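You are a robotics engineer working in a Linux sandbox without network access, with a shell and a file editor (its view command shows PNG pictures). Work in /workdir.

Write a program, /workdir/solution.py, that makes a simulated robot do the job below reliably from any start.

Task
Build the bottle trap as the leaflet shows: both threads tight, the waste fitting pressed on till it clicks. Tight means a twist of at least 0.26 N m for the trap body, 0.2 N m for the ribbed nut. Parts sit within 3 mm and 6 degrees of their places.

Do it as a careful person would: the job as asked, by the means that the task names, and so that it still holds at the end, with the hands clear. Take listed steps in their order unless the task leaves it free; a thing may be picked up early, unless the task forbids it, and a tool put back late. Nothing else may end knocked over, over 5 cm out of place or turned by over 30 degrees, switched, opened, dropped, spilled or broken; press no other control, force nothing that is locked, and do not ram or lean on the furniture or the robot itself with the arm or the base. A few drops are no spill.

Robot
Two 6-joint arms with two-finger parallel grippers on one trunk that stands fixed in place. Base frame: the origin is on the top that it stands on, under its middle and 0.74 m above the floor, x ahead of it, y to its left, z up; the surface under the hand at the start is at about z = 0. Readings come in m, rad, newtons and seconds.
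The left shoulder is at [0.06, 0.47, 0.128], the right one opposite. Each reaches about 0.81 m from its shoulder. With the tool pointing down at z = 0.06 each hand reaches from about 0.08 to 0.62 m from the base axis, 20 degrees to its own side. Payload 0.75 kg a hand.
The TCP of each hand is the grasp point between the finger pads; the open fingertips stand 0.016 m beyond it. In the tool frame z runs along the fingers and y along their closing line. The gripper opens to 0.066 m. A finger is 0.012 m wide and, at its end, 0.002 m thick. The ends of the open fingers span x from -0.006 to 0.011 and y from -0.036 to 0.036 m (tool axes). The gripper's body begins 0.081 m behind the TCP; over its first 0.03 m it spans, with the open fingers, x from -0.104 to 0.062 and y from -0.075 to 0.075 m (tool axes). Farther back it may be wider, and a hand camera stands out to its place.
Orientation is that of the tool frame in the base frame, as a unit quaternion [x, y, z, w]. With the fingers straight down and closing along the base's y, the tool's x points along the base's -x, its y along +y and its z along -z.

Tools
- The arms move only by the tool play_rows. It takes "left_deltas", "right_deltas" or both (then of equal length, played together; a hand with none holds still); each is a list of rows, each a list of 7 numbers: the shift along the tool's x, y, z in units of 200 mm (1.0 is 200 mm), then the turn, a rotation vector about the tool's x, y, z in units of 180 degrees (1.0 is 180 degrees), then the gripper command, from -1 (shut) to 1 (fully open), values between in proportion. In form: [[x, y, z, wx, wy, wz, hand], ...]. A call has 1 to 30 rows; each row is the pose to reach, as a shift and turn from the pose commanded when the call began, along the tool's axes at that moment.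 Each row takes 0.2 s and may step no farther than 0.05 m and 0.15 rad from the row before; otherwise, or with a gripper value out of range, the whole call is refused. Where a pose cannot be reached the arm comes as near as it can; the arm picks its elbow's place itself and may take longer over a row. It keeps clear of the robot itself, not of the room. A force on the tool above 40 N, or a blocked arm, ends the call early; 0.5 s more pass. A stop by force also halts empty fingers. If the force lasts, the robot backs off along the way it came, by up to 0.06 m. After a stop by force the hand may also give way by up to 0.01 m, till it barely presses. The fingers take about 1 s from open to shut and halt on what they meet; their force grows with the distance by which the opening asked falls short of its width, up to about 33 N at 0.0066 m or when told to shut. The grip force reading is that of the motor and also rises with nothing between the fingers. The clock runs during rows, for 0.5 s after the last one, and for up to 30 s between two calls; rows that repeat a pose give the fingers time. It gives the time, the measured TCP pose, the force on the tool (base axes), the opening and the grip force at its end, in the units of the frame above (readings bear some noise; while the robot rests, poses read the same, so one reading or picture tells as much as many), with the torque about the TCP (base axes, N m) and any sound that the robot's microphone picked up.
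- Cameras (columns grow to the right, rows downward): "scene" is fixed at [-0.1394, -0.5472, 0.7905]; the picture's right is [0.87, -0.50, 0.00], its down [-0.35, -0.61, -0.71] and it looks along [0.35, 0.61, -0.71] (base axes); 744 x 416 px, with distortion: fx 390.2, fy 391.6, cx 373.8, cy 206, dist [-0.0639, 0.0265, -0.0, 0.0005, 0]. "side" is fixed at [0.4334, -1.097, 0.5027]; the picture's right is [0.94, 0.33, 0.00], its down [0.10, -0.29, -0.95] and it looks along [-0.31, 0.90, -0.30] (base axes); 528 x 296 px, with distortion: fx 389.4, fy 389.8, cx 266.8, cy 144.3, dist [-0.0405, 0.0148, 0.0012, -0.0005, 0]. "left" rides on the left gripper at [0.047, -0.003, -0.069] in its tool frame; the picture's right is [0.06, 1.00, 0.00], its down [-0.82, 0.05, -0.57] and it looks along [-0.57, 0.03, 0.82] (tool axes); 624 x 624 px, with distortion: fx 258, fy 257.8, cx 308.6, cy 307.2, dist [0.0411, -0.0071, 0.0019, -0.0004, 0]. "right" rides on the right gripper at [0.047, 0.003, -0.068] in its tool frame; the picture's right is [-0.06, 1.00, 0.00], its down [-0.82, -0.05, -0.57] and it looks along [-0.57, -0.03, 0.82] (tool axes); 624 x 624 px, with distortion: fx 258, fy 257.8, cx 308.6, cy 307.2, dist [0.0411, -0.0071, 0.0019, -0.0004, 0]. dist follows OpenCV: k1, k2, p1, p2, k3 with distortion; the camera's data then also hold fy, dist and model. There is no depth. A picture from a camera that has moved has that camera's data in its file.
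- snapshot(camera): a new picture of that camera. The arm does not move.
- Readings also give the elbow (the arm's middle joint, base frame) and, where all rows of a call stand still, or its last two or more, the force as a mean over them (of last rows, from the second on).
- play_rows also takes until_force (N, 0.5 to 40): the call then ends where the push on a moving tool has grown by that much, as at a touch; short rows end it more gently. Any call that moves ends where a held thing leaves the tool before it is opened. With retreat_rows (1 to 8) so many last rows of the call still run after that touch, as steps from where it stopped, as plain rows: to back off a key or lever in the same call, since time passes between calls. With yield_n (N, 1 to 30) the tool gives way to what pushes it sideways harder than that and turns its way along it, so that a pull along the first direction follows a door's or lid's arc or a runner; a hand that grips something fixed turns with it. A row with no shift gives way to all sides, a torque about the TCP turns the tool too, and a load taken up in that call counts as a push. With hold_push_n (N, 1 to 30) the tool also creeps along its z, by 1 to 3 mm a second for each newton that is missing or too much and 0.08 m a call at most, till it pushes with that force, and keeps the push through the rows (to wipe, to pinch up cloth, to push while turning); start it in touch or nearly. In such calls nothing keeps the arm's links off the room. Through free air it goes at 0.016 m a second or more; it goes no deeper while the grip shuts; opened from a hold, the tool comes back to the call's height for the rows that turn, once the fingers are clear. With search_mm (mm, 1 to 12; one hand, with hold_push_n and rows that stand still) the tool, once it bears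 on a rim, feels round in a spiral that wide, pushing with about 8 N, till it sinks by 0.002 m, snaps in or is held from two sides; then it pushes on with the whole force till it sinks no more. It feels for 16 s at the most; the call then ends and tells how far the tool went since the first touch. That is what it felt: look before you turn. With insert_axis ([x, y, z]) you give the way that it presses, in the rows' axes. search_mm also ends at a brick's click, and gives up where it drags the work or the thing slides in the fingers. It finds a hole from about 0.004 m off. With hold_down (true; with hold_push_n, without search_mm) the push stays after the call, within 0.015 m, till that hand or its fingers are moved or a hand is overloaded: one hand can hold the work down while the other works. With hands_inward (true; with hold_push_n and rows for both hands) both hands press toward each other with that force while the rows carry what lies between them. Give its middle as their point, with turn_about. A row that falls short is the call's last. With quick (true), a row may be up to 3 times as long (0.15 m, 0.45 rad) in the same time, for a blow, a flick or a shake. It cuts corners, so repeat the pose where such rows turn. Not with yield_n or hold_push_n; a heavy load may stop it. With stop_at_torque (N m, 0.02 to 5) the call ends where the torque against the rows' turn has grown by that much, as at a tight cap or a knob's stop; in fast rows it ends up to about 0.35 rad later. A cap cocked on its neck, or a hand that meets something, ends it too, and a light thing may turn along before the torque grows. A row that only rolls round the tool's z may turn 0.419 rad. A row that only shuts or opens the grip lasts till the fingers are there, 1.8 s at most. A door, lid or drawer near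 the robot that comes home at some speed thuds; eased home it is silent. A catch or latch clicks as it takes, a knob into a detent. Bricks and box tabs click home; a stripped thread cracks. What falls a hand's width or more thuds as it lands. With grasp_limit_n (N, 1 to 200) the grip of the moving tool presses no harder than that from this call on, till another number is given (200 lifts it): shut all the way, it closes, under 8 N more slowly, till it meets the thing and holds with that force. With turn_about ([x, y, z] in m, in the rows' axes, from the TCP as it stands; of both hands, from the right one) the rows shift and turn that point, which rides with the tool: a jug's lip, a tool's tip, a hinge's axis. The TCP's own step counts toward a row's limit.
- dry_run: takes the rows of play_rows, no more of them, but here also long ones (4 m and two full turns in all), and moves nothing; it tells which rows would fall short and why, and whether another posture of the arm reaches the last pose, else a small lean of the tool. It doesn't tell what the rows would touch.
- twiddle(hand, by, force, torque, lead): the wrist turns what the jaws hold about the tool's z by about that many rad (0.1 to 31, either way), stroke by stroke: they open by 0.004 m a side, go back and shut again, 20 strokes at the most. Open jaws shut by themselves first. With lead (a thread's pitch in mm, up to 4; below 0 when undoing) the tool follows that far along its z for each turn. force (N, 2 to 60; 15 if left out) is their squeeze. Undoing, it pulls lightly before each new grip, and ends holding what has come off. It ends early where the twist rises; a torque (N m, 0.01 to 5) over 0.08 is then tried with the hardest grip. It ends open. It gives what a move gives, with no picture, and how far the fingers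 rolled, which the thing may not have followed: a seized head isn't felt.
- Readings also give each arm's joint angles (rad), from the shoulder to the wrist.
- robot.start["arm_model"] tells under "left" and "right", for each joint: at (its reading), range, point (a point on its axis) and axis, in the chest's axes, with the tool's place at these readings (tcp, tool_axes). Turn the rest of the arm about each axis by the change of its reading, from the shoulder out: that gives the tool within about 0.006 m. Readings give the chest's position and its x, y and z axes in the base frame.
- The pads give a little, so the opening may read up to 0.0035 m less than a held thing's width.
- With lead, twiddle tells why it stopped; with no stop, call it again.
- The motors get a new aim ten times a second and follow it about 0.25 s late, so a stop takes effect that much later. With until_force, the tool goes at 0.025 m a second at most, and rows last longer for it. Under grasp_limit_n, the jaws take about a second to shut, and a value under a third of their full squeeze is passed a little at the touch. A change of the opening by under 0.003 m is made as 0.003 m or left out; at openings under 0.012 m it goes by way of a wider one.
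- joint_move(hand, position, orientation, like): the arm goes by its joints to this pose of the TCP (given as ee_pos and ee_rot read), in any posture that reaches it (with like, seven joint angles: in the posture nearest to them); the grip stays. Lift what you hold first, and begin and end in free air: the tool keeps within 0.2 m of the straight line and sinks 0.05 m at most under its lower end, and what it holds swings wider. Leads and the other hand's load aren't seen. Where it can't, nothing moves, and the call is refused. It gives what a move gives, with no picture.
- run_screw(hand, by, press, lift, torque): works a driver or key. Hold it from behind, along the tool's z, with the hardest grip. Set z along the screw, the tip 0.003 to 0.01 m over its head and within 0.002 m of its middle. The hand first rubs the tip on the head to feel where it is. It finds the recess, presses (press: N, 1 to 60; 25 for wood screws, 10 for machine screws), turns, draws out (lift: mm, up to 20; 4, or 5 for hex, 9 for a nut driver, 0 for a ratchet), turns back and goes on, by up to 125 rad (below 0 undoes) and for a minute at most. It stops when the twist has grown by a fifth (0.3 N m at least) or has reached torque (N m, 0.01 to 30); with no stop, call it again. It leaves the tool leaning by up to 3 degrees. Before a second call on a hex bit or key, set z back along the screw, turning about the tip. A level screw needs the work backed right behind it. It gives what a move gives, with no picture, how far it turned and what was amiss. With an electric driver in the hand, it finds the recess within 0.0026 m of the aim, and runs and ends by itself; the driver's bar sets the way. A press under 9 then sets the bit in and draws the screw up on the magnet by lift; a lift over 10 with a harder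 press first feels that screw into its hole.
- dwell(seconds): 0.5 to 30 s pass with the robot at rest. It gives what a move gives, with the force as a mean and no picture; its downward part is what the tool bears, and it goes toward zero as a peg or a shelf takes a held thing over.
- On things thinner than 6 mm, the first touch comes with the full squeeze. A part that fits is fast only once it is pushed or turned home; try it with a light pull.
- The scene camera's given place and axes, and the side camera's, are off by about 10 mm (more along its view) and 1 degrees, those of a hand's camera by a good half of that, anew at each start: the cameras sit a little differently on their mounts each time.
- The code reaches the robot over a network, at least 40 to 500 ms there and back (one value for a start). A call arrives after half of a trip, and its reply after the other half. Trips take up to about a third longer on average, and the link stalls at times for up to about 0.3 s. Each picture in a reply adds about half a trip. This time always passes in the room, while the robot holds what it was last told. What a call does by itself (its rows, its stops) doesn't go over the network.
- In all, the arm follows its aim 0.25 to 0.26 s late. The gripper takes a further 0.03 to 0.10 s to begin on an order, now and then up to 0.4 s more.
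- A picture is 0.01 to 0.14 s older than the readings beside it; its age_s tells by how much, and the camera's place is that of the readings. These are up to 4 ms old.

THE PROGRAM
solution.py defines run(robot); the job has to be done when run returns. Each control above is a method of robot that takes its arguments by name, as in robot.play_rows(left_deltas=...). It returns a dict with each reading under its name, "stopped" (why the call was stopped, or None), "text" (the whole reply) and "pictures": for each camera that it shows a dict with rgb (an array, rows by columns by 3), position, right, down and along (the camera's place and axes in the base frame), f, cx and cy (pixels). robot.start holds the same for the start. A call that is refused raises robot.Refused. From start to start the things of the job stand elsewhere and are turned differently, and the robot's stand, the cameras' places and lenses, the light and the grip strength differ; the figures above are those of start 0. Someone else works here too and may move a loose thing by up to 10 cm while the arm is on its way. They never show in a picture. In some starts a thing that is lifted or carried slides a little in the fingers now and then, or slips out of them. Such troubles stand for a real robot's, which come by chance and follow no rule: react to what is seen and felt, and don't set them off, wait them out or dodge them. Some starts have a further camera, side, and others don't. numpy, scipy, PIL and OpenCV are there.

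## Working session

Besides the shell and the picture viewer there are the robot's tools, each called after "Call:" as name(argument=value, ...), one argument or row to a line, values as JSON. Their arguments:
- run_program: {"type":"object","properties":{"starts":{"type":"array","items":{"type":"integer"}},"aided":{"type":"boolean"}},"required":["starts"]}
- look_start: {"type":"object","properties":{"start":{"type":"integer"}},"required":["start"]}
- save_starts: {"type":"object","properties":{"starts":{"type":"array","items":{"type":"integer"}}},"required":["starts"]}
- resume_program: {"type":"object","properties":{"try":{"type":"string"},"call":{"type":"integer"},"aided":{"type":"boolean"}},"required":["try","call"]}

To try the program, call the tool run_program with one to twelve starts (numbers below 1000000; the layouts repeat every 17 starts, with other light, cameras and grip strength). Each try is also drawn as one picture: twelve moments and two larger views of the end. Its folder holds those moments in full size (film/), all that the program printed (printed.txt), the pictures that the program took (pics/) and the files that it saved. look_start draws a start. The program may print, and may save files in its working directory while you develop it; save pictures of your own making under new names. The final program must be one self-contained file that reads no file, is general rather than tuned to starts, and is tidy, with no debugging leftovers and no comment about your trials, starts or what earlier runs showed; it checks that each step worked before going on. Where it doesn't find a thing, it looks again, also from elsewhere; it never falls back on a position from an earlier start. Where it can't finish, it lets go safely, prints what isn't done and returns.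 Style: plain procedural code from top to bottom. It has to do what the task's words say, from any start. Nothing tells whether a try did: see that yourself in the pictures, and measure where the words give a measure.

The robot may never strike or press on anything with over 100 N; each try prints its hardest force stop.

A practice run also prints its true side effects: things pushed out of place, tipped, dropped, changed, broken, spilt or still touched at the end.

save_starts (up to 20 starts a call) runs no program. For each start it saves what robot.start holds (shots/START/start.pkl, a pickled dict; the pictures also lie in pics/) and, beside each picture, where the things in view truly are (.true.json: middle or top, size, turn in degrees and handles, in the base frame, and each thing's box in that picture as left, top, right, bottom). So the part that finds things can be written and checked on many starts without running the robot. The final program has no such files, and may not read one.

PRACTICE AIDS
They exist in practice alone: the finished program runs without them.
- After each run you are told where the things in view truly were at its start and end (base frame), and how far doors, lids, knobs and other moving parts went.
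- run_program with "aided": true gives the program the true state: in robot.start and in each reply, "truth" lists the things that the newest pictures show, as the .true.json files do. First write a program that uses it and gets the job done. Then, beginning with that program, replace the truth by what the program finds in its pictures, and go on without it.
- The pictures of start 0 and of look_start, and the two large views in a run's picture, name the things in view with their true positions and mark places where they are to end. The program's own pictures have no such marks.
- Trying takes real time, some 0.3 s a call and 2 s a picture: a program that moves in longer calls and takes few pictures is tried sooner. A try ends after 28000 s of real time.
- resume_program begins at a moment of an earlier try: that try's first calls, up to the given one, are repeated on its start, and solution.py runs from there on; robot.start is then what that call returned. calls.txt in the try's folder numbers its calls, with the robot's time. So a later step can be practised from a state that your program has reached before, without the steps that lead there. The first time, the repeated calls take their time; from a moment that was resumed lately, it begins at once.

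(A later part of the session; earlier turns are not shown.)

```bash
cd /workdir; cat dev/eye.py dev/cal.py
```

```text
# ---------------------------------------------------------------- the hand cameras

def frame(p, R=np.eye(3)):
    T = np.eye(4)
    T[:3, :3], T[:3, 3] = R, p
    return T


def carry(T, points):
    return points @ T[:3, :3].T + T[:3, 3]


def shifted(T, x):
    """The pose T moved by x[:3] and turned by x[3:] about its own place, both in its own axes."""
    return T @ frame(x[:3], turn(x[3:]))


def learn_mounts(start):
    S['mount'] = {}
    for hand in HANDS:
        picture = start['pictures'][hand]
        axes = np.array([picture['right'], picture['down'], picture['along']]).T
        given = frame(picture['position'], Rotation.from_matrix(axes).as_matrix())
        S['mount'][hand] = np.linalg.inv(frame(*chain(hand, joints(hand))[:2])) @ given


def mount(hand):
    """The camera in the tool's frame."""
    T, cal = S['mount'][hand], S['cal'][hand]
    return frame(T[:3, 3] + cal[6:9], turn(cal[9:12]) @ T[:3, :3])


def tool(view):
    return frame(*truly(view['hand'], view['q'])[:2])


def camera(view):
    return tool(view) @ mount(view['hand'])


def make_view(hand, picture, q, width):
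    lens = (picture['f'], picture.get('fy', picture['f']), picture['cx'], picture['cy'], picture.get('dist', np.zeros(5)))
    return {'hand': hand, 'q': q, 'width': width, 'lens': lens, 'rgb': picture['rgb']}


def look(hand):
    call('dwell', seconds=1.0)
    picture = call('snapshot', camera=hand)['pictures'][hand]
    return make_view(hand, picture, joints(hand), S['now'][hand + '_grip_width'])


def project(view, points):
    """Pixels of points given in the camera's frame."""
    fx, fy, cx, cy, (k1, k2, p1, p2, _) = view['lens']
    depth = np.maximum(points[..., 2], 1e-3)
    x, y = points[..., 0] / depth, points[..., 1] / depth
    r2 = np.minimum(x * x + y * y, 4.0)
    k = 1 + k1 * r2 + k2 * r2 * r2
    return np.stack([fx * (x * k + 2 * p1 * x * y + p2 * (r2 + 2 * x * x)) + cx,
                     fy * (y * k + p1 * (r2 + 2 * y * y) + 2 * p2 * x * y) + cy], -1)


def sample(image, pixels):
    pixels = np.clip(pixels, -10, 2000).astype(np.float32)
    return cv2.remap(image, pixels[..., 0], pixels[..., 1], cv2.INTER_LINEAR)


def normals(view, points, tangents):
    """Pixels of edge points, and the edges' normals in the picture."""
    pixels = project(view, points)
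    along = project(view, points + 1e-4 * tangents) - pixels
    along /= np.linalg.norm(along, axis=-1, keepdims=True) + 1e-12
    return pixels, np.stack([-along[..., 1], along[..., 0]], -1)


def seek_edges(view, pixels, across, reach, polarity):
    """How far along its normal each point's edge lies, and how distinct it is (0 to 1)."""
    if 'smooth' not in view:
        view['smooth'] = cv2.GaussianBlur(view['rgb'].astype(np.float32), (0, 0), 0.6)
    step = 0.5 if reach < 8 else 1.0
    offsets = np.arange(-reach - 2 * step, reach + 2.1 * step, step)
    grid = pixels[:, None] + offsets[:, None] * across[:, None]
    along = (across[:, ::-1] * [1, -1])[:, None]
    profile = sum(sample(view['smooth'], grid + k * along) for k in (-1.2, 0, 1.2)) / 3
    slope = (profile[:, 2:] - profile[:, :-2]) / (2 * step)
    slope = polarity * slope.mean(-1) if polarity else np.sqrt((slope ** 2).mean(-1))
    before, middle, after = slope[:, :-2], slope[:, 1:-1], slope[:, 2:]
    contrast = middle / (profile[:, 2:-2].mean(-1) + 40)
    merit = np.sqrt(np.maximum(contrast, 0)) * (middle >= before) * (middle > after) / (1 + (offsets[2:-2] / reach) ** 2)
    best = np.arange(len(pixels)), merit.argmax(1)
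    bend = np.maximum(2 * middle[best] - before[best] - after[best], 1e-6)
    shift = offsets[2:-2][best[1]] + step * np.clip(0.5 * (after[best] - before[best]) / bend, -0.5, 0.5)
    clear = (merit[best] > 0) * contrast[best] ** 2
    return shift, clear / (clear + (0.08 if polarity else 0.03) ** 2)


def fit(x, spread, staged, outlines, reaches, centre=None):
    """Adjust x until the outlines lie on the edges in the pictures.

    staged(x) gives, for each sighting, the thing's pose in the camera's frame; outlines(poses) gives its view, edge
    points, their tangents and their polarity. Returns x and, for each sighting, the share of its outline that was found.
    """
    centre = x.copy() if centre is None else centre
    free = np.eye(len(x))[np.array(spread) > 0]
    spread = free @ spread
    for reach in reaches:
        poses = staged(x)
        found = []
        for T, (view, points, tangents, polarity) in zip(poses, outlines(poses)):
            if len(points) < 6:
                found.append(None)
                continue
            pixels, across = normals(view, carry(T, points), tangents @ T[:3, :3].T)
            shift, clear = seek_edges(view, pixels, across, reach, polarity)
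            found.append((view, points, across, (pixels * across).sum(1) + shift, clear))
        nudged = [staged(x + 1e-5 * unit) for unit in free]
        rates = [np.array([(moved[k] - T)[:3] for moved in nudged]) / 1e-5 for k, T in enumerate(poses)]
        for scale in np.geomspace(reach / 2, max(0.6, reach / 8), 4):
            H, g, shares = np.diag(spread ** -2.0), free @ (centre - x) / spread ** 2, []
            for T, rate, match in zip(staged(x), rates, found):
                if match is None:
                    shares.append(0.0)
                    continue
                view, points, across, goal, clear = match
                seen = carry(T, points)
                miss = goal - (project(view, seen) * across).sum(1)
                pull = np.c_[across, -(across * seen[:, :2]).sum(1) / seen[:, 2]] * view['lens'][0] / seen[:, 2:]
                J = (pull[:, :, None] * np.c_[points, np.ones(len(points))][:, None]).reshape(-1, 12) @ rate.reshape(-1, 12).T
                weight = clear / (1 + (miss / scale) ** 2) ** 2
                trust = weight / (scale ** 2 * (2 + len(points) / 60))
                H, g = H + J.T @ (J * trust[:, None]), g + J.T @ (miss * trust)
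                shares.append(float(np.mean(clear / (1 + (miss / 1.2) ** 4))))
            x = x + np.linalg.solve(H, g) @ free
    return x, shares


# ---------------------------------------------------------------- fingers and trays, which calibrate the arms

FINGER = 1e-3 * np.array([[-19.0, 6.4, -70.9], [-22.0, 7.9, -60.2], [-26.28, 6.93, -53.45], [-1.17, -0.1, 14.55],
                          [8.48, 0.36, 16.49], [18.41, 24.43, -35.57], [29.3, 22.2, -49.9], [26.8, 26.0, -59.2], [19.8, 34.0, -71.9]])
TRAY = np.array([0.1, 0.135, 0.013, 0.002, 0.0015])
CAL_SPREAD = np.r_[np.radians([0.8, 0.6, 0.6, 2.5, 2.5, 2.5]), [0.006] * 3, np.radians([0.6] * 3), 0.004, 0.002, 0.002]


def finger_points(view, side):
    return (FINGER + [0, view['width'] / 2, 0]) * [1, side, 1]


def unhidden(view, pixels):
    """Which pixels lie in the picture and clear of the fingers."""
    if 'free' not in view:
        height, width = view['rgb'].shape[:2]
        free = np.zeros((height, width), np.uint8)
        free[4:-4, 4:-4] = 1
        for side in (-1, 1):
            corners = project(view, carry(np.linalg.inv(mount(view['hand'])), finger_points(view, side)))
            cv2.fillPoly(free, [np.int32(corners)], 0)
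            cv2.polylines(free, [np.int32(corners)], True, 0, 11)
        view['free'] = free
    return sample(view['free'], pixels.reshape(-1, 1, 2)).reshape(pixels.shape[:-1]) > 0 if pixels.size else np.zeros(0, bool)


def finger_outline(view):
    points, tangents = [], []
    for side in (-1, 1):
        corners = finger_points(view, side)
        for a, b, count in ((2, 3, 30), (3, 4, 4), (4, 5, 30)):
            points.append(np.linspace(corners[a], corners[b], count + 2)[1:-1])
            tangents.append(np.tile(side * (corners[a] - corners[b]) / np.linalg.norm(corners[a] - corners[b]), (count, 1)))
    return view, np.vstack(points), np.vstack(tangents), 1


def tray_outline(view, T):
    eye = np.linalg.inv(T)[:3, 3]
    points, tangents = [], []
    for out, half, length in (((1, 0, 0), *TRAY[:2]), ((0, 1, 0), *TRAY[1::-1]), ((-1, 0, 0), *TRAY[:2]), ((0, -1, 0), *TRAY[1::-1])):
        out = np.array(out, float)
        beyond = eye @ out - half
        radius = TRAY[4] if beyond > 0 else TRAY[3]
        level = radius if beyond > 0 else TRAY[2] - radius
        slant = np.arctan2(-beyond, eye[2] - level)
        middle = out * (half - radius + radius * np.cos(slant)) + UP * (level + radius * np.sin(slant))
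        steps = np.arange(0.02 - length, length - 0.019, 0.005)
        points.append(middle + steps[:, None] * np.cross(UP, out))
        tangents.append(np.tile(np.cross(UP, out), (len(steps), 1)))
    points, tangents = np.vstack(points), np.vstack(tangents)
    seen = carry(T, points)
    keep = (seen[:, 2] > 0.03) & unhidden(view, project(view, seen))
    return view, points[keep], tangents[keep], 1


def overhead(view, image, height, corner, shape, step):
    """The picture as it falls on a level plane, in rows along x, and where it is valid."""
    x, y = np.meshgrid(corner[0] + step * np.arange(shape[0]), corner[1] + step * np.arange(shape[1]), indexing='ij')
    seen = carry(np.linalg.inv(camera(view)), np.stack([x, y, np.full(x.shape, height)], -1))
    pixels = project(view, seen)
    unhidden(view, pixels[:1, :1])
    return sample(image, pixels), (seen[..., 2] > 0.03) & (sample(view['free'], pixels) > 0)


def find_tray(view):
    """How well the dark tray on this hand's side stands out from the light table (0 to 1), and its rough place."""
    shoulder = SHOULDER[view['hand']]
    step, corner = 0.005, np.array([-0.2, shoulder[1] / 2 - 0.35])
    flat, valid = overhead(view, view['rgb'].mean(-1).astype(np.float32), 0.008, corner, (160, 140), step)
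    light = np.float32(valid * np.clip((flat / np.percentile(flat[valid], 85) - 0.58) / 0.12, -1, 1))
    x, y = np.meshgrid(corner[0] + step * np.arange(160), corner[1] + step * np.arange(140), indexing='ij')
    possible = (np.hypot(x - shoulder[0], y - shoulder[1]) > 0.16) & (np.hypot(x, y) > 0.13) & (y * shoulder[1] > 0)
    x, y = np.meshgrid(*[step * np.arange(-42, 43)] * 2, indexing='ij')
    best = (-1, None)
    for yaw in np.radians(np.arange(0, 180, 3)):
        outside = np.maximum(np.abs(x * np.cos(yaw) + y * np.sin(yaw)) - TRAY[0], np.abs(y * np.cos(yaw) - x * np.sin(yaw)) - TRAY[1])
        pattern = np.where(outside > 0, 1.0 * (outside < 0.025), -0.3 - 0.7 * (outside > -0.025))
        match = possible * cv2.filter2D(light, -1, np.float32(pattern / np.abs(pattern).sum()), borderType=cv2.BORDER_CONSTANT)
        cell = np.unravel_index(match.argmax(), match.shape)
        if match[cell] > best[0]:
            best = (match[cell], frame([*(corner + step * np.array(cell)), 0], turn([0, 0, yaw])))
    return best
```

```bash
cd /workdir; cat dev/parts.py dev/find.py
```

```text
# ---------------------------------------------------------------- the parts

# Sections through the parts' walls: (radius, height) in mm, outward along the base and up the outside.
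SECTIONS = {
    'cup': [(0, 0), (27.5, 0), (27.7, 33.5), (23.7, 34), (23.7, 48), (20.5, 48), (20.5, 3), (0, 3)],
    'ring': [(24.8, 0), (28.3, 0), (28.3, 4), (24.8, 4)],
    'body': [(24.5, 0), (28.3, 0), (28.3, 16), (27.2, 16.5), (27.2, 60), (24.5, 63.5), (19, 63.5), (19, 78), (16.3, 78),
             (16.3, 58), (24.5, 58)],
    'outlet': [(13, 22), (16, 22), (16, 55.5), (13, 55.5)],
    'tube': [(14, 0), (16, 0), (16, 70), (19, 70), (19, 73), (16, 73), (16, 125), (14, 125)],
    'washer': [(16.3, 0), (19.5, 0), (19.5, 6), (16.3, 6)],
    'nut': [(19.5, 0), (24.5, 0), (24.5, 26), (16.5, 26), (16.5, 23), (19.5, 23)],
    'fitting': [(16.3, 0), (20, 0), (20, 21), (23, 30), (23, 44), (29, 44), (29, 46), (20.5, 46), (20.5, 32), (14, 24), (16.3, 24)],
    'strainer': [(0, 0), (19.5, 0), (19.5, 8), (6, 8), (6, 34), (0, 34)],
}
MARKS = {'tube': [(16, 101), (16, 103)]}
OUTLET = frame([0, 0, 0.036], turn([0, np.pi / 2, 0]))
PIECES = {name: [(name, np.eye(4))] for name in SECTIONS}
PIECES.update(barrel=[('body', np.eye(4))], body=[('body', np.eye(4)), ('outlet', OUTLET)])
GRAIN = 0.00025


def solid(name):
    """The section as a raster, a little shrunk, for telling what it hides."""
    rasters = S.setdefault('solid', {})
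    if name not in rasters:
        raster = np.zeros((520, 130), np.uint8)
        cv2.fillPoly(raster, [np.int32(np.round(1e-3 * np.array(SECTIONS[name]) / GRAIN + [0, 2]))], 1)
        rasters[name] = cv2.erode(raster, np.ones((3, 3), np.uint8))
    return rasters[name]


def blocked(name, points, eye):
    """Which of these points the piece hides from the eye, all in the piece's frame."""
    height = 1e-3 * max(z for _, z in SECTIONS[name])
    ray = eye - points
    length = np.linalg.norm(ray, axis=1, keepdims=True)
    ray = ray / length
    middle = UP * height / 2
    bound = np.hypot(height / 2, 0.03)
    nearest = ((middle - points) * ray).sum(1)
    near = np.flatnonzero((np.linalg.norm(points + nearest[:, None] * ray - middle, axis=1) < bound) & (nearest > -bound))
    hidden = np.zeros(len(points), bool)
    if len(near):
        steps = np.maximum(nearest[near] - bound, 0.0008)[:, None] + np.arange(0, 2 * bound, 0.0012)
        path = points[near, None] + np.minimum(steps, length[near])[..., None] * ray[near, None]
        cells = np.stack([np.hypot(path[..., 0], path[..., 1]), path[..., 2]], -1) / GRAIN + [0, 2]
        hidden[near] = sample(solid(name), cells).any(1)
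    return hidden


def contours(name, eye, gap):
    """Points and tangents of a piece's rims and flanks as seen from the eye, about gap apart."""
    section = 1e-3 * np.array(SECTIONS[name], float)
    walls = np.roll(section, -1, 0) - section
    outward = walls[:, ::-1] * [1, -1] / np.linalg.norm(walls, axis=1, keepdims=True)
    distance, toward = np.hypot(eye[0], eye[1]), np.arctan2(eye[1], eye[0])
    rims = [(corner, outward[k - 1], outward[k]) for k, corner in enumerate(section) if corner[0] > 0]
    rims += [(1e-3 * np.array(mark), np.array([1.0, 0.0]), np.array([1.0, 0.0])) for mark in MARKS.get(name, [])]
    points, tangents = [], []
    for (r, z), before, after in rims:
        angles = np.linspace(0, 2 * np.pi, max(16, int(2 * np.pi * r / gap)), endpoint=False)
        facing = [nr * (distance * np.cos(angles - toward) - r) + nz * (eye[2] - z) > 0 for nr, nz in (before, after)]
        convex = before[0] * after[1] - before[1] * after[0] > 0
        sharp = before @ after < 0.6 or before @ after == 1
        angles = angles[(facing[0] & facing[1] & sharp) | ((facing[0] ^ facing[1]) & convex)]
        points.append(np.c_[r * np.cos(angles), r * np.sin(angles), np.full(len(angles), z)])
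        tangents.append(np.c_[-np.sin(angles), np.cos(angles), np.zeros(len(angles))])
    for start, wall, (nr, nz) in zip(section, walls, outward):
        count = int(np.linalg.norm(wall) / gap)
        grazing = (nr * start[0] - nz * (eye[2] - start[1])) / (nr * distance) if nr > 0.3 else 1
        if count and abs(grazing) < 1:
            r, z = (start + (np.arange(count)[:, None] + 0.5) / count * wall).T
            for angle in toward + np.array([-1, 1]) * np.arccos(grazing):
                points.append(np.c_[r * np.cos(angle), r * np.sin(angle), z])
                tangents.append(np.tile([-nz * np.cos(angle), -nz * np.sin(angle), nr], (count, 1)))
    return np.vstack(points), np.vstack(tangents)


def part_outline(view, name, T, others=(), spacing=3.0):
    """The visible edges of a part whose pose in the camera's frame is T; others are (name, T) of parts that may hide it."""
    eye = np.linalg.inv(T)[:3, 3]
    gap = max(0.0012, spacing * np.linalg.norm(eye) / view['lens'][0])
    points, tangents = [], []
    for piece, inner in PIECES[name]:
        p, t = contours(piece, carry(np.linalg.inv(inner), eye), gap)
        points.append(carry(inner, p))
        tangents.append(t @ inner[:3, :3].T)
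    points, tangents = np.vstack(points), np.vstack(tangents)
    seen = carry(T, points)
    keep = (seen[:, 2] > 0.02) & unhidden(view, project(view, seen))
    for part, where in [(name, T), *others]:
        for piece, inner in PIECES[part]:
            back = np.linalg.inv(where @ inner)
            keep[keep] = ~blocked(piece, carry(back, seen[keep]), back[:3, 3])
    return view, points[keep], tangents[keep], 0


# ---------------------------------------------------------------- finding parts

HEIGHT = {name: 1e-3 * max(z for _, z in section) for name, section in SECTIONS.items()}
FLOOR, RIB = 0.004, 0.012
AREA, CELL = (np.array([-0.15, -0.5]), (480, 800)), 0.00125
HUE = {'ring': np.array([-1.0, 0.0, 1.0]), 'washer': np.array([1.0, -1.0, 0.0])}


def grain(views, height):
    """The direction of edges on a level plane, as cosine and sine of twice their normal's angle, over all views."""
    total, count = np.zeros((2, *AREA[1]), np.float32), np.ones(AREA[1], np.float32)
    for view in views:
        eye = camera(view)[:3, 3]
        sight = eye[2] - height
        low, high = (np.int32(np.clip((eye[:2] + side * sight - AREA[0]) / CELL, 0, AREA[1])) for side in (-1, 1))
        if (high - low).min() < 10:
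            continue
        flat, valid = overhead(view, view['rgb'].astype(np.float32), height, AREA[0] + CELL * low, high - low, CELL)
        flat = cv2.GaussianBlur(np.log(flat + 40), (0, 0), 0.8)
        gx, gy = cv2.Sobel(flat, -1, 0, 1) / 8, cv2.Sobel(flat, -1, 1, 0) / 8
        xx, xy, yy = (cv2.transform(product, np.full((1, 3), 1 / 3)) for product in (gx * gx, gx * gy, gy * gy))
        total[:, low[0]:high[0], low[1]:high[1]] += valid * np.array([xx - yy, 2 * xy]) / (xx + yy + 0.03 ** 2)
        count[low[0]:high[0], low[1]:high[1]] += valid
    return total / count


def peaks(field, points, normal_angles, count):
    """The places where edges through these points, with these normals, match best, each with its match."""
    cells = np.int32(np.round(points / CELL)) + 50
    match = 0
    for channel, wave in zip(field, (np.cos, np.sin)):
        pattern = np.zeros((101, 101), np.float32)
        np.add.at(pattern, tuple(cells.T), wave(2 * normal_angles) / len(cells))
        match = match + cv2.filter2D(channel, -1, pattern, borderType=cv2.BORDER_CONSTANT)
    found = []
    for _ in range(count):
        i, j = np.unravel_index(match.argmax(), match.shape)
        found.append((float(match[i, j]), AREA[0] + CELL * np.array([i, j])))
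        match[max(i - 8, 0):i + 9, max(j - 8, 0):j + 9] = -1
    return found


def standing_guesses(name, views):
    top = max(z for _, z in SECTIONS[name]) if name != 'strainer' else SECTIONS[name][2][1]
    radii = [1e-3 * r for r, z in SECTIONS[name] if z == top and r > 10]
    angles = np.tile(np.radians(np.arange(0, 360, 2)), len(radii))
    points = np.repeat(radii, 180)[:, None] * np.c_[np.cos(angles), np.sin(angles)]
    found = []
    for base in (RIB, FLOOR / 2) if name in HUE else (FLOOR, 0.0):
        found += [(match, frame([*place, base])) for match, place in peaks(grain(views, base + top / 1000), points, angles, 5)]
    return [T for _, T in sorted(found, key=lambda guess: -guess[0])[:6]]


def lying_guesses(name, views):
    radius = 1e-3 * SECTIONS[name][1][0]
    field = grain(views, FLOOR + radius)
    along = np.tile(np.linspace(-0.4, 0.4, 50) * HEIGHT[name], 6)
    aside = np.repeat(radius * np.array([-1.1, -1.05, -1, 1, 1.05, 1.1]), 50)
    found = []
    for heading in np.radians(np.arange(0, 180, 5)):
        points = np.c_[along, aside] @ turn([0, 0, heading])[:2, :2].T
        found += [(match, place, heading) for match, place in peaks(field, points, np.full(300, heading + np.pi / 2), 2)]
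    guesses, taken = [], []
    for _, place, heading in sorted(found, key=lambda guess: -guess[0]):
        if len(taken) < 3 and all(np.linalg.norm(place - p) > 0.02 or abs(wrap(heading - h, np.pi)) > 0.4 for p, h in taken):
            taken.append((place, heading))
            for way in (heading, heading + np.pi):
                R = turn([0, 0, way]) @ turn([0, np.pi / 2, 0])
                guesses += [frame(np.r_[place, FLOOR + radius] - R[:, 2] * (HEIGHT[name] / 2 + shift), R) for shift in (-0.016, -0.008, 0, 0.008)]
    return guesses


def refine(name, T, views, spread, reaches=(4, 2), others=(), held=False):
    """Fit a part's pose (in the tool's frame if held) to the views; also gives the share of its outline that was found."""
    eyes = [np.linalg.inv(mount(view['hand']) if held else camera(view)) for view in views]
    around = [[(part, np.linalg.inv(camera(view)) @ where) for part, where in others] for view in views]
    counts = []

    def outlines(poses):
        seen = [part_outline(view, name, P, near) for view, P, near in zip(views, poses, around)]
        counts[:] = [len(outline[1]) for outline in seen]
        return seen

    x, shares = fit(np.zeros(6), spread, lambda x: [eye @ shifted(T, x) for eye in eyes], outlines, reaches)
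    return shifted(T, x), float(np.dot(shares, counts) / (sum(counts) + 20))


def clearest(views, p, count):
    """The views that show this place largest."""
    def size(view):
        seen = carry(np.linalg.inv(camera(view)), p + 0.02 * np.r_[np.eye(3), -np.eye(3)])
        return np.mean(unhidden(view, project(view, seen)) & (seen[:, 2] > 0.03)) ** 2 / np.linalg.norm(seen[0])
    return sorted(views, key=size)[-count:]


def tint(name, T, views):
    """How strongly a rubber ring's own colour shows along its top."""
    r = 1e-3 * np.mean([r for r, _ in SECTIONS[name]])
    angles = np.radians(np.arange(0, 360, 10))
    points = carry(T, np.c_[r * np.cos(angles), r * np.sin(angles), np.full(36, HEIGHT[name])])
    colours = []
    for view in views:
        pixels = project(view, carry(np.linalg.inv(camera(view)), points))
        colours += list(sample(view['rgb'], pixels[None])[0][unhidden(view, pixels)])
    colours = np.array(colours + [np.zeros(3)], float)
    return float(np.median(colours @ HUE[name] / (colours.max(1) + 10)))


def aim_outlet(T, views, others=()):
    """Turn the trap body about its axis so that its outlet lies where the views show it."""
    def match(P):
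        total = []
        for view in views:
            seen = np.linalg.inv(camera(view)) @ P
            _, points, tangents, _ = part_outline(view, 'outlet', seen @ OUTLET, [('body', seen)])
            if len(points):
                shift, clear = seek_edges(view, *normals(view, carry(seen @ OUTLET, points), tangents @ (seen @ OUTLET)[:3, :3].T), 3, 0)
                total += list(clear ** 3 / (1 + (shift / 2) ** 2))
        return sum(total) / (len(total) + 30)
    turned = [shifted(T, [0, 0, 0, 0, 0, angle]) for angle in np.radians(np.arange(0, 360, 6))]
    return max((P for P in turned if P[2, 0] > -0.4), key=match)


def find(name, views, known):
    """The best pose for a part in these views, away from the known parts, and the share of its outline that was found."""
    guesses = standing_guesses(name, views) + (lying_guesses(name, views) if name == 'body' else [])
    best = (np.eye(4), 0.0)
    for T in guesses:
        middle = carry(T, UP * HEIGHT[name] / 2)
        if any(np.linalg.norm((carry(P, UP * HEIGHT[part] / 2) - middle)[:2]) < 0.03 for part, P in known.items()):
            continue
        near = clearest(views, middle, 4)
        spread = [0.003, 0.003, 0.002, 0, 0, 0] if T[2, 2] > 0.5 else [0.002, 0.004, 0.006, 0.08, 0.02, 0]
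        T, share = refine('barrel' if name == 'body' else name, T, near, spread, (5, 3, 2), list(known.items()))
        if name in HUE and tint(name, T, near) < 0.25:
            continue
        if S.get('verbose'): print('     ',name,np.round(T[:3,3]*1000),round(T[2,2]),round(share,2))
        if share > best[1]:
            best = (T, share)
    if name == 'body' and best[1]:
        near = clearest(views, carry(best[0], UP * HEIGHT[name] / 2), 5)
        best = refine(name, aim_outlet(best[0], near), near, [0.002, 0.002, 0.002, 0.02, 0.02, 0.1], others=list(known.items()))
    return best


def calibrate(views, shadows, things, reaches):
    """Fit joint offsets, camera mounts and the things' poses to the views of the things and of the fingers."""
    hands, names, first = list(shadows), list(things), dict(things)
    pairs = [(view, name) for view in views for name in names
             if name not in PIECES or np.linalg.norm(camera(view)[:3, 3] - things[name][:3, 3]) < 0.42]

    def staged(x):
        S['cal'].update(zip(hands, x[:15 * len(hands)].reshape(-1, 15)))
        things.update({name: shifted(first[name], step) for name, step in zip(names, x[15 * len(hands):].reshape(-1, 6))})
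        eyes = {id(view): np.linalg.inv(camera(view)) for view in views}
        return [np.linalg.inv(mount(hand)) for hand in hands] + [eyes[id(view)] @ things[name] for view, name in pairs]

    def outlines(poses):
        seen = [finger_outline(shadows[hand]) for hand in hands]
        for (view, name), T in zip(pairs, poses[len(hands):]):
            eye = T @ np.linalg.inv(things[name])
            others = [(part, eye @ things[part]) for part in names if part in PIECES and part != name]
            seen.append(part_outline(view, name, T, others) if name in PIECES else tray_outline(view, T))
        return seen

    spread = [CAL_SPREAD] * len(hands)
    for name in names:
        if name not in PIECES:
            spread.append([0.05, 0.05, 0, 0, 0, 0.2])
        else:
            spread.append([0.01, 0.01, 0.002, 0, 0, 0.1 * (name == 'body')] if things[name][2, 2] > 0.9 else [0.01] * 3 + [0.1] * 3)
    x = np.concatenate([S['cal'][hand] for hand in hands] + [np.zeros(6 * len(names))])
    x, shares = fit(x, np.concatenate(spread), staged, outlines, reaches, np.zeros(len(x)))
    staged(x)
    for view in views:
        view.pop('free', None)
    return shares
```

```bash
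cd /workdir; cat dev/room.py dev/dbg.py dev/e3.py; cat dev/off.py dev/show.py dev/mont.py
```

```text
# ---------------------------------------------------------------- getting about

SIDE = {'left': 1, 'right': -1}
GIRTH = {name: 1e-3 * max(r for r, _ in section) for name, section in SECTIONS.items()}


def box(x, y, z):
    return np.array(np.meshgrid(*[np.linspace(*span, max(2, int((span[1] - span[0]) / 0.014) + 1)) for span in (x, y, z)])).reshape(3, -1).T


def hand_points(width):
    """Points on the fingers, the gripper's body and the cameras, in the tool's frame."""
    tip = np.array([[-0.002, 0, 0.016], [0.009, 0, 0.016], [-0.002, 0.003, 0.016], [0.009, 0.003, 0.016]])
    knuckle = np.array([[-0.027, 0.005, -0.05], [0.03, 0.005, -0.05], [-0.02, 0.032, -0.05], [0.03, 0.032, -0.05]])
    finger = np.vstack([np.linspace(tip, knuckle, 8).reshape(-1, 3), box((-0.025, 0.028), (0.005, 0.036), (-0.08, -0.05))]) + [0, width / 2, 0]
    return np.vstack([finger, finger * [1, -1, 1], box((-0.035, 0.035), (-0.075, 0.075), (-0.11, -0.081)),
                      box((-0.104, -0.04), (-0.024, 0.024), (-0.13, -0.09)), box((0.035, 0.064), (-0.02, 0.02), (-0.09, -0.063))])


def clearance(points, but=()):
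    """How far these points stay from the parts, the mast and the places where the leaflet may lean."""
    x, y, z = points.T
    gaps = [np.hypot(x, y) - np.where(z < 0.1, 0.05, 0.03), np.maximum(np.abs(x - 0.115) * -1 + 0.2 + 0.4 * z, np.abs(y) - 0.34)]
    for name, T in S['things'].items():
        for piece, inner in PIECES.get(name, []) if name not in but else []:
            local = carry(np.linalg.inv(T @ inner), points)
            beyond = np.c_[np.hypot(local[:, 0], local[:, 1]) - GIRTH[piece], np.abs(local[:, 2] - HEIGHT[piece] / 2) - HEIGHT[piece] / 2]
            gaps.append(np.linalg.norm(np.maximum(beyond, 0), axis=1) + np.minimum(beyond.max(1), 0))
    return float(np.min(gaps))


def reachable(hand, p, R):
    q = posture(hand, p, R)
    return bool((q > LIMITS[0]).all() and (q < LIMITS[1]).all() and np.linalg.norm(truly(hand, q)[0] - p) < 1e-4)


def visit(hand, p, yaw=0.0, pitch=0.0, lean=0.0):
    """Swing to a place above the parts; the angles are in degrees, yaw counted from the arm's own bearing."""
    p = np.array(p, float)
    R = down(bearing(hand, p) + SIDE[hand] * np.radians(yaw), np.radians(pitch), SIDE[hand] * np.radians(lean))
    if reachable(hand, p, R):
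        swing(hand, posture(hand, p, R))
        return True
    return False


def park(hand):
    visit(hand, [0.2, SIDE[hand] * 0.45, 0.3])


def views_from(hand, spot, stations):
    """Look from each station: x and y (to the hand's own side) from the spot, height, and the angles of visit."""
    return [look(hand) for x, y, z, *angles in stations if visit(hand, [spot[0] + x, spot[1] + SIDE[hand] * y, z], *angles)]


def survey():
    """Calibrate both arms on the trays and find all parts."""
    views, shadows, things = [], {}, {}
    for hand in HANDS:
        seen = views_from(hand, [0.14, SIDE[hand] * 0.23], [(0, 0, 0.28, 0), (0, 0, 0.26, -85), (0, 0, 0.26, 85)])
        match, tray = max((find_tray(view) for view in seen), key=lambda guess: guess[0])
        seen += views_from(hand, tray[:2, 3], [(0.02, -0.03, 0.2, 165, -10), (-0.02, 0.09, 0.2, 0, 15), (0.07, 0.02, 0.21, 0, 0, -25),
                                               (-0.06, 0.02, 0.21, 0, 0, 25), (0, -0.04, 0.24, 0, -25), (0, -0.17, 0.2, 0)])
        shadows[hand] = dict(seen[0], rgb=np.uint8(np.sort([view['rgb'] for view in seen], 0)[-3:].mean(0)))
        calibrate([], {hand: shadows[hand]}, {}, [45, 30, 15, 8, 4, 2])
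        guesses = [find_tray(view) for view in seen[:3]]
        best = int(np.argmax([match for match, _ in guesses]))
        seen.insert(0, seen.pop(best))
        own = {hand: guesses[best][1]}
        for count in (1, 2, 3, 4, 6, len(seen)):
            calibrate(seen[:count], {hand: shadows[hand]}, own, [30, 20, 10, 4] if count < 4 else [15, 6, 3])
        things.update(own)
        views += seen
        park(hand)
    calibrate(views, shadows, things, [15, 8, 4, 2])
    parts = {}
    for name in ('ring', 'washer', 'nut', 'cup', 'tube', 'fitting', 'body', 'strainer'):
        parts[name], share = find(name, views, parts)
        print(name, np.round(parts[name][:3, 3], 4), round(share, 2))
    things.update(parts)
    for hand in HANDS:
        views += views_from(hand, things['cup'][:2, 3], [(0, 0.01, 0.22, 0), (0.02, 0, 0.14, 90), (0.02, 0, 0.14, -90), (0, 0.02, 0.13, 0),
                                                        (0, 0.05, 0.17, 0, 30), (0, 0.01, 0.19, 165)])
        park(hand)
    shares = calibrate(views, shadows, things, [6, 3, 2])
    S['things'] = things
    S['survey'] = views, shadows
    print('shares', np.round(np.percentile([s for s in shares if s], [10, 50, 90]), 2))


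def wake(robot):
    S['robot'], S['now'] = robot, robot.start
    learn_mounts(robot.start)
    for hand in HANDS:
        S['grip'][hand] = 1.0
        sync(hand)
        p, R = pose(hand)
        line(hand, np.r_[p[:2], max(p[2], 0.3)], R)
    for hand in HANDS:
        park(hand)


import pickle,os,glob
np.set_printoptions(precision=3,suppress=True,linewidth=200)
LOG=[]; TRUTH={}; N=[0]
_call=call; _look=look
def call(name,**kw):
    r=_call(name,**kw); N[0]+=1
    TRUTH.update({t['name']:t for t in r.get('truth',[])})
    if 'clock' in r and (r['stopped'] or extras(r)): print('   !',N[0],name,r['stopped'] or '',*extras(r))
    return r
def extras(r): return [l for l in r['text'].split('\n') if l.strip() and not l.startswith(('left_','right_','chest','clock','left joints','right joints'))]
def look(h):
    v=_look(h); LOG.append(dict(v,n=N[0],truth=dict(TRUTH),cal={k:c.copy() for k,c in S['cal'].items()})); return v
def rep(h,tag=''):
    r=S['now']; p,R=pose(h)
    print(f"#{N[0]} {r['clock']:.0f}s {tag} {h} p",np.round(p*1000,1),'z',np.round(np.degrees(R[:2,2]),1),'q5',round(joints(h)[5],2),'F',r[h+'_force'],'T',r[h+'_wrist_torque'],'w',r[h+'_grip_width'],'g',r[h+'_gripper_force'])
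def TT(n): return [v for k,v in TRUTH.items() if n in k and 'tray' not in k][0]
def tell(*names):
    call('snapshot',camera='scene')
    for n in names:
        t=TT(n); print('   TRUTH',t['name'],t['centre'],'rel cup',np.round((np.array(t['centre'])-TT('cup')['centre'])[:2]*1000),'yaw',t['yaw'],'tilt',t['tilt'],t['foot_top_z'],t['size'])
def slim(o):
    if isinstance(o,dict): return {k:slim(v) for k,v in o.items() if k not in ('robot','smooth','free','solid','pictures','now')}
    if isinstance(o,(list,tuple)): return type(o)(slim(v) for v in o)
    return o
def checkpoint(tag):
    call('dwell',seconds=0.5)
    pickle.dump((slim(S),N[0],TRUTH),open(f'state_{tag}.pkl','wb')); print('CHECKPOINT',tag,'call',N[0])
def restore(robot,run,tag):
    s,N[0],t=pickle.load(open(glob.glob(f'/workdir/runs/{run}/state_{tag}.pkl')[0],'rb')); S.update(s); TRUTH.update(t)
    S['robot'],S['now']=robot,robot.start
def end(): pickle.dump((slim(LOG),slim({k:v for k,v in S.items() if k!='survey'})),open('log.pkl','wb'))
D=np.radians
def mm(v): return np.round(np.array(v)*1000,1)
def run(robot):
  try:
    restore(robot,'014_start5','survey')
    h='right'
    for p,yaw in (([0.12,-0.297,0.05],0),([0.12,-0.297,0.05],160),([0.1,-0.35,0.05],160),([0.1,-0.35,0.05],90),([0.1,-0.35,0.05],0),([0.03,-0.08,0.05],0)):
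        p=np.array(p); R=down(bearing(h,p)+D(yaw))
        r=call('dry_run',**rows_for(h,[posture(h,p+UP*z,R) for z in (0.15,0.05,0)])); print(p,yaw,{k:v for k,v in r.items() if k!='pictures'})
    for name in ('fitting','strainer'):
        T=S['things'][name]; h=HANDS[int(T[1,3]<0)]; top=T[:3,3]+UP*HEIGHT[name]
        n=0
        for yaw in (0,100,-100,50,-50):
            got=False
            for back,up,pitch in ((-0.035,0.028,0),(0.01,0.028,0),(0.03,0.02,35)):
                a=bearing(h,top)+D(yaw); p=top+UP*up-back*np.array([np.cos(a),np.sin(a),0]); R=down(a,D(pitch))
                P=carry(frame(p,R),hand_points(0.066))
                if min(clearance(P+UP*k) for k in (0,0.02,0.05,0.08))<0.012 or not reachable(h,p,R) or not reachable(h,np.r_[p[:2],0.19],R): continue
                c,Rc=pose(h); line(h,np.r_[c[:2],0.19],Rc); swing(h,posture(h,np.r_[p[:2],0.19],R)); line(h,p,R); look(h); LOG[-1]['tag']=name; got=True
            n+=got
            if n==4: break
  finally: end()
import pickle,sys,time,glob
sys.path.insert(0,'/workdir/dev')
from mont import mont
np.set_printoptions(precision=2,suppress=True,linewidth=200)
def load(run):
    L=pickle.load(open(glob.glob(f'/workdir/runs/{run}/log.pkl')[0],'rb'))
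    S['mount']={'left':frame([0.047,-0.003,-0.0686],turn(np.radians([-28.11,-26.46,83.56]))),'right':frame([0.047,0.003,-0.0686],turn(np.radians([-26.87,-28.56,90.23])))}
    S['cal']={h:np.zeros(15) for h in HANDS}
    TR={}
    for e in L:
        for t in e['truth'] or []: TR[t['name']]=t
    return [dict(make_view(e['h'],e['pic'],e['q'],e['r'][e['h']+'_grip_width']),tag=e['tag'],truth=e['truth']) for e in L if e['h'] in HANDS],TR
def draw(view,items,zoom=1,crop=None,gamma=0.8):
    im=(255*(view['rgb']/255.)**gamma).astype(np.uint8)
    x0,y0=0,0
    if crop is not None:
        x0,y0,w=crop; im=cv2.copyMakeBorder(im,400,400,400,400,0)[y0+400:y0+w+400,x0+400:x0+w+400]
    im=cv2.resize(im,None,fx=zoom,fy=zoom,interpolation=cv2.INTER_CUBIC)
    for k,(T,P) in enumerate(items):
        if len(P)==0: continue
        for u in (project(view,carry(T,P))-[x0,y0]+0.5)*zoom-0.5:
            if 0<=u[0]<im.shape[1]-1 and 0<=u[1]<im.shape[0]-1: cv2.circle(im,(int(u[0]*8),int(u[1]*8)),8,[(0,255,0),(255,0,255),(0,255,255),(255,255,0)][k%4],-1,cv2.LINE_AA,3)
    return im
def showcal(c): return f"{np.degrees(c[:6])} {c[6:9]*1000} {np.degrees(c[9:12])} {c[12:]*1000}"
import sys,glob,pickle,os
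sys.path.insert(0,'/workdir/dev')
from mont import mont
from PIL import Image, ImageDraw
import numpy as np
run=sorted(glob.glob('/workdir/runs/'+sys.argv[1]+'*'))[-1] if sys.argv[1]!='last' else sorted(glob.glob('/workdir/runs/*'))[-1]
f=[x for x in sorted(glob.glob(run+'/pics/*.png')) if not os.path.basename(x).startswith('000') and ('scene' not in x) and 'side' not in x]
sel=eval('np.array(f)['+(sys.argv[2] if len(sys.argv)>2 else ':')+']')
crop=eval(sys.argv[3]) if len(sys.argv)>3 else (130,110,490,470)
print(run,len(f))
mont([str(s) for s in sel],'/workdir/pics/a.png',min(4,len(sel)),crop=crop,size=int(sys.argv[4]) if len(sys.argv)>4 else 420,rot=True)
import sys
from PIL import Image, ImageDraw
def mont(files,out,cols=4,crop=None,size=None,rot=False):
    ims=[]
    for f in files:
        i=Image.open(f).convert('RGB') if isinstance(f,str) else Image.fromarray(f)
        if crop: i=i.crop(crop)
        if rot: i=i.rotate(180)
        if size: i=i.resize((size,int(size*i.size[1]/i.size[0])),Image.LANCZOS)
        if isinstance(f,str): ImageDraw.Draw(i).text((3,3),f.split('/')[-1],fill=(255,0,255))
        ims.append(i)
    w=max(i.size[0] for i in ims); h=max(i.size[1] for i in ims)
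    rows=(len(ims)+cols-1)//cols
    W=Image.new('RGB',(w*cols,h*rows))
    for j,i in enumerate(ims): W.paste(i,((j%cols)*w,(j//cols)*h))
    W.save(out)
if __name__=='__main__':
    mont(sys.argv[4:],sys.argv[1],int(sys.argv[2]),size=int(sys.argv[3]))
```

View /workdir/start0/pics/000_scene.png

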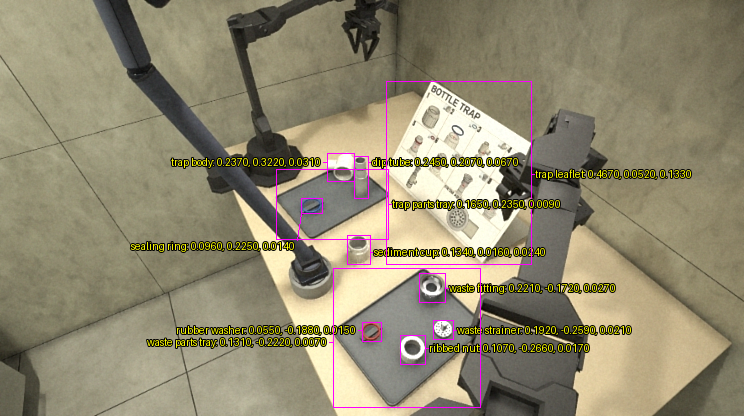

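```bash
cd /workdir; ls runs/014_start5 runs/014_start5/pics runs/015_start5 runs/015_start5/pics; cat runs/015_start5/printed.txt | cut -c1-300 | tail -30; ls pics shots; cat shots/5/pics/000_scene.true.json | head -c 3000
```

```text
runs/014_start5:
calls.txt
film
film.png
pics
printed.txt
solution.py
state_survey.pkl

runs/014_start5/pics:
000_left.json
000_left.png
000_right.json
000_right.png
000_scene.json
000_scene.png
000_side.json
000_side.png
012_left.json
012_left.png
016_left.json
016_left.png
020_left.json
020_left.png
024_left.json
024_left.png
028_left.json
028_left.png
032_left.json
032_left.png
036_left.json
036_left.png
040_left.json
040_left.png
043_left.json
043_left.png
050_right.json
050_right.png
054_right.json
054_right.png
058_right.json
058_right.png
062_right.json
062_right.png
066_right.json
066_right.png
070_right.json
070_right.png
073_right.json
073_right.png
077_right.json
077_right.png
080_right.json
080_right.png
087_left.json
087_left.png
090_left.json
090_left.png
094_left.json
094_left.png
098_left.json
098_left.png
102_left.json
102_left.png
105_left.json
105_left.png
110_right.json
110_right.png
114_right.json
114_right.png
117_right.json
117_right.png
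121_right.json
121_right.png
124_right.json
124_right.png
128_right.json
128_right.png
136_left.json
136_left.png
143_left.json
143_left.png
149_left.json
149_left.png
157_left.json
157_left.png
163_left.json
163_left.png
168_left.json
168_left.png
175_left.json
175_left.png
184_left.json
184_left.png
190_left.json
190_left.png
195_left.json
195_left.png
200_left.json
200_left.png
207_left.json
207_left.png
212_left.json
212_left.png
220_left.json
220_left.png
225_left.json
225_left.png
231_left.json
231_left.png
236_left.json
236_left.png
242_left.json
242_left.png
247_left.json
247_left.png
253_left.json
253_left.png
259_left.json
259_left.png
264_left.json
264_left.png
272_right.json
272_right.png
277_right.json
277_right.png
282_right.json
282_right.png
288_right.json
288_right.png
294_right.json
294_right.png
299_right.json
299_right.png
307_right.json
307_right.png
312_right.json
312_right.png
318_right.json
318_right.png

runs/015_start5:
calls.txt
film
film.png
log.pkl
pics
printed.txt
solution.py

runs/015_start5/pics:
143_right.json
143_right.png
149_right.json
149_right.png
155_right.json
155_right.png
160_right.json
160_right.png
166_right.json
166_right.png
171_right.json
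171_right.png
178_right.json
178_right.png
183_right.json
183_right.png
189_right.json
189_right.png
195_right.json
195_right.png
200_right.json
200_right.png
205_right.json
205_right.png
211_right.json
211_right.png
216_right.json
216_right.png
222_right.json
222_right.png
227_right.json
227_right.png
233_right.json
233_right.png
239_right.json
239_right.png
245_right.json
245_right.png
250_right.json
250_right.png
255_right.json
255_right.png
261_right.json
261_right.png
[ 0.12  -0.297  0.05 ] 0 {'stopped': None, 'text': 'every row is in reach', 'every row is in reach': '', 'truth': [{'name': 'sediment cup', 'centre': [0.101, 0.011, 0.024], 'size': [0.056, 0.056, 0.048], 'yaw': -77.0, 'tilt': 0, 'foot_top_z': [0.0, 0.048]}, {'name': 'sealing ring', 'centre': [0.04, 
[ 0.12  -0.297  0.05 ] 160 {'stopped': None, 'text': 'right hand would fall short: row 1, 2, 3 (row 1: joint 6 at its end (1 is at the shoulder); short by 0.028 m and 0.332 rad; another posture of the arm reaches the last pose)', 'right hand would fall short': 'row 1, 2, 3 (row 1: joint 6 at its end
[ 0.1  -0.35  0.05] 160 {'stopped': None, 'text': 'right hand would fall short: row 1, 2, 3 (row 1: joint 6 at its end (1 is at the shoulder); short by 0.023 m and 0.314 rad; no clear posture reaches the last pose from here; it does with the tool turned by [-0.524, -0.052, 0.0] rad about the base ax
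[ 0.1  -0.35  0.05] 90 {'stopped': None, 'text': "right hand would fall short: row 2, 3 (row 2: the arm would meet the robot's body; short by 0.007 m and 0.0 rad; no clear posture reaches the last pose from here)", 'right hand would fall short': "row 2, 3 (row 2: the arm would meet the robot's body;
[ 0.1  -0.35  0.05] 0 {'stopped': None, 'text': 'every row is in reach', 'every row is in reach': '', 'truth': [{'name': 'sediment cup', 'centre': [0.101, 0.011, 0.024], 'size': [0.056, 0.056, 0.048], 'yaw': -77.0, 'tilt': 0, 'foot_top_z': [0.0, 0.048]}, {'name': 'sealing ring', 'centre': [0.04, 0.2
[ 0.03 -0.08  0.05] 0 {'stopped': None, 'text': 'every row is in reach', 'every row is in reach': '', 'truth': [{'name': 'sediment cup', 'centre': [0.101, 0.011, 0.024], 'size': [0.056, 0.056, 0.048], 'yaw': -77.0, 'tilt': 0, 'foot_top_z': [0.0, 0.048]}, {'name': 'sealing ring', 'centre': [0.04, 0.2
pics:
a.png
b.png
leaf.png
m0.png
m1.png
m2.png

shots:
0
1
10
11
12
13
14
15
16
2
3
4
5
6
7
8
9
{"time_s": 0.0, "things": [{"name": "sediment cup", "centre": [0.101, 0.011, 0.024], "size": [0.056, 0.056, 0.048], "yaw": -77.0, "tilt": 0, "foot_top_z": [0.0, 0.048], "box": [354, 209, 375, 236]}, {"name": "sealing ring", "centre": [0.04, 0.226, 0.014], "size": [0.057, 0.057, 0.004], "yaw": -84.0, "tilt": 0, "foot_top_z": [0.012, 0.016], "box": [312, 164, 333, 180]}, {"name": "dip tube", "centre": [0.213, 0.241, 0.067], "size": [0.038, 0.038, 0.125], "yaw": -133.0, "tilt": 0, "foot_top_z": [0.004, 0.129], "box": [370, 121, 383, 159]}, {"name": "rubber washer", "centre": [0.084, -0.204, 0.015], "size": [0.039, 0.039, 0.006], "yaw": -75.0, "tilt": 0, "foot_top_z": [0.012, 0.018], "box": [379, 290, 396, 307]}, {"name": "waste strainer", "centre": [0.248, -0.213, 0.021], "size": [0.039, 0.039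, 0.034], "yaw": -100.0, "tilt": 0, "foot_top_z": [0.004, 0.038], "box": [444, 273, 460, 289]}, {"name": "trap body", "centre": [0.132, 0.262, 0.043], "size": [0.084, 0.057, 0.078], "yaw": -84.0, "tilt": 0, "foot_top_z": [0.004, 0.082], "box": [337, 132, 359, 162]}, {"name": "ribbed nut", "centre": [0.123, -0.297, 0.017], "size": [0.049, 0.049, 0.026], "yaw": -86.0, "tilt": 0, "foot_top_z": [0.004, 0.03], "box": [406, 317, 429, 343]}, {"name": "waste fitting", "centre": [0.158, -0.183, 0.027], "size": [0.058, 0.058, 0.046], "yaw": 138.0, "tilt": 0, "foot_top_z": [0.004, 0.05], "box": [402, 263, 427, 290]}, {"name": "trap leaflet", "centre": [0.482, 0.052, 0.133], "size": [0.42, 0.193, 0.265], "yaw": -77.0, "tilt": 0, "foot_top_z": [0.0, 0.265], "box": [417, 70, 594, 248]}, {"name": "trap parts tray", "centre": [0.11, 0.233, 0.009], "size": [0.2, 0.27, 0.018], "yaw": -84.0, "tilt": 0, "foot_top_z": [0.0, 0.018], "box": [292, 131, 399, 203]}, {"name": "waste parts tray", "centre": [0.163, -0.229, 0.007], "size": [0.2, 0.27, 0.013], "yaw": -75.0, "tilt": 0, "foot_top_z": [0.0, 0.013], "box": [354, 241, 492, 367]}]}
```

```bash
cd /workdir; python3 dev/show.py 015 "0:12" "(130,60,490,420)" 420; cp pics/a.png pics/b.png; python3 dev/show.py 015 "12:" "(130,60,490,420)" 420; cat runs/015_start5/calls.txt | tail -5
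```

```text
/workdir/runs/015_start5 22
/workdir/runs/015_start5 22
215 492.1 s play_rows
216 494.5 s play_rows
217 497.0 s play_rows
218 498.9 s dwell
219 499.2 s snapshot
```

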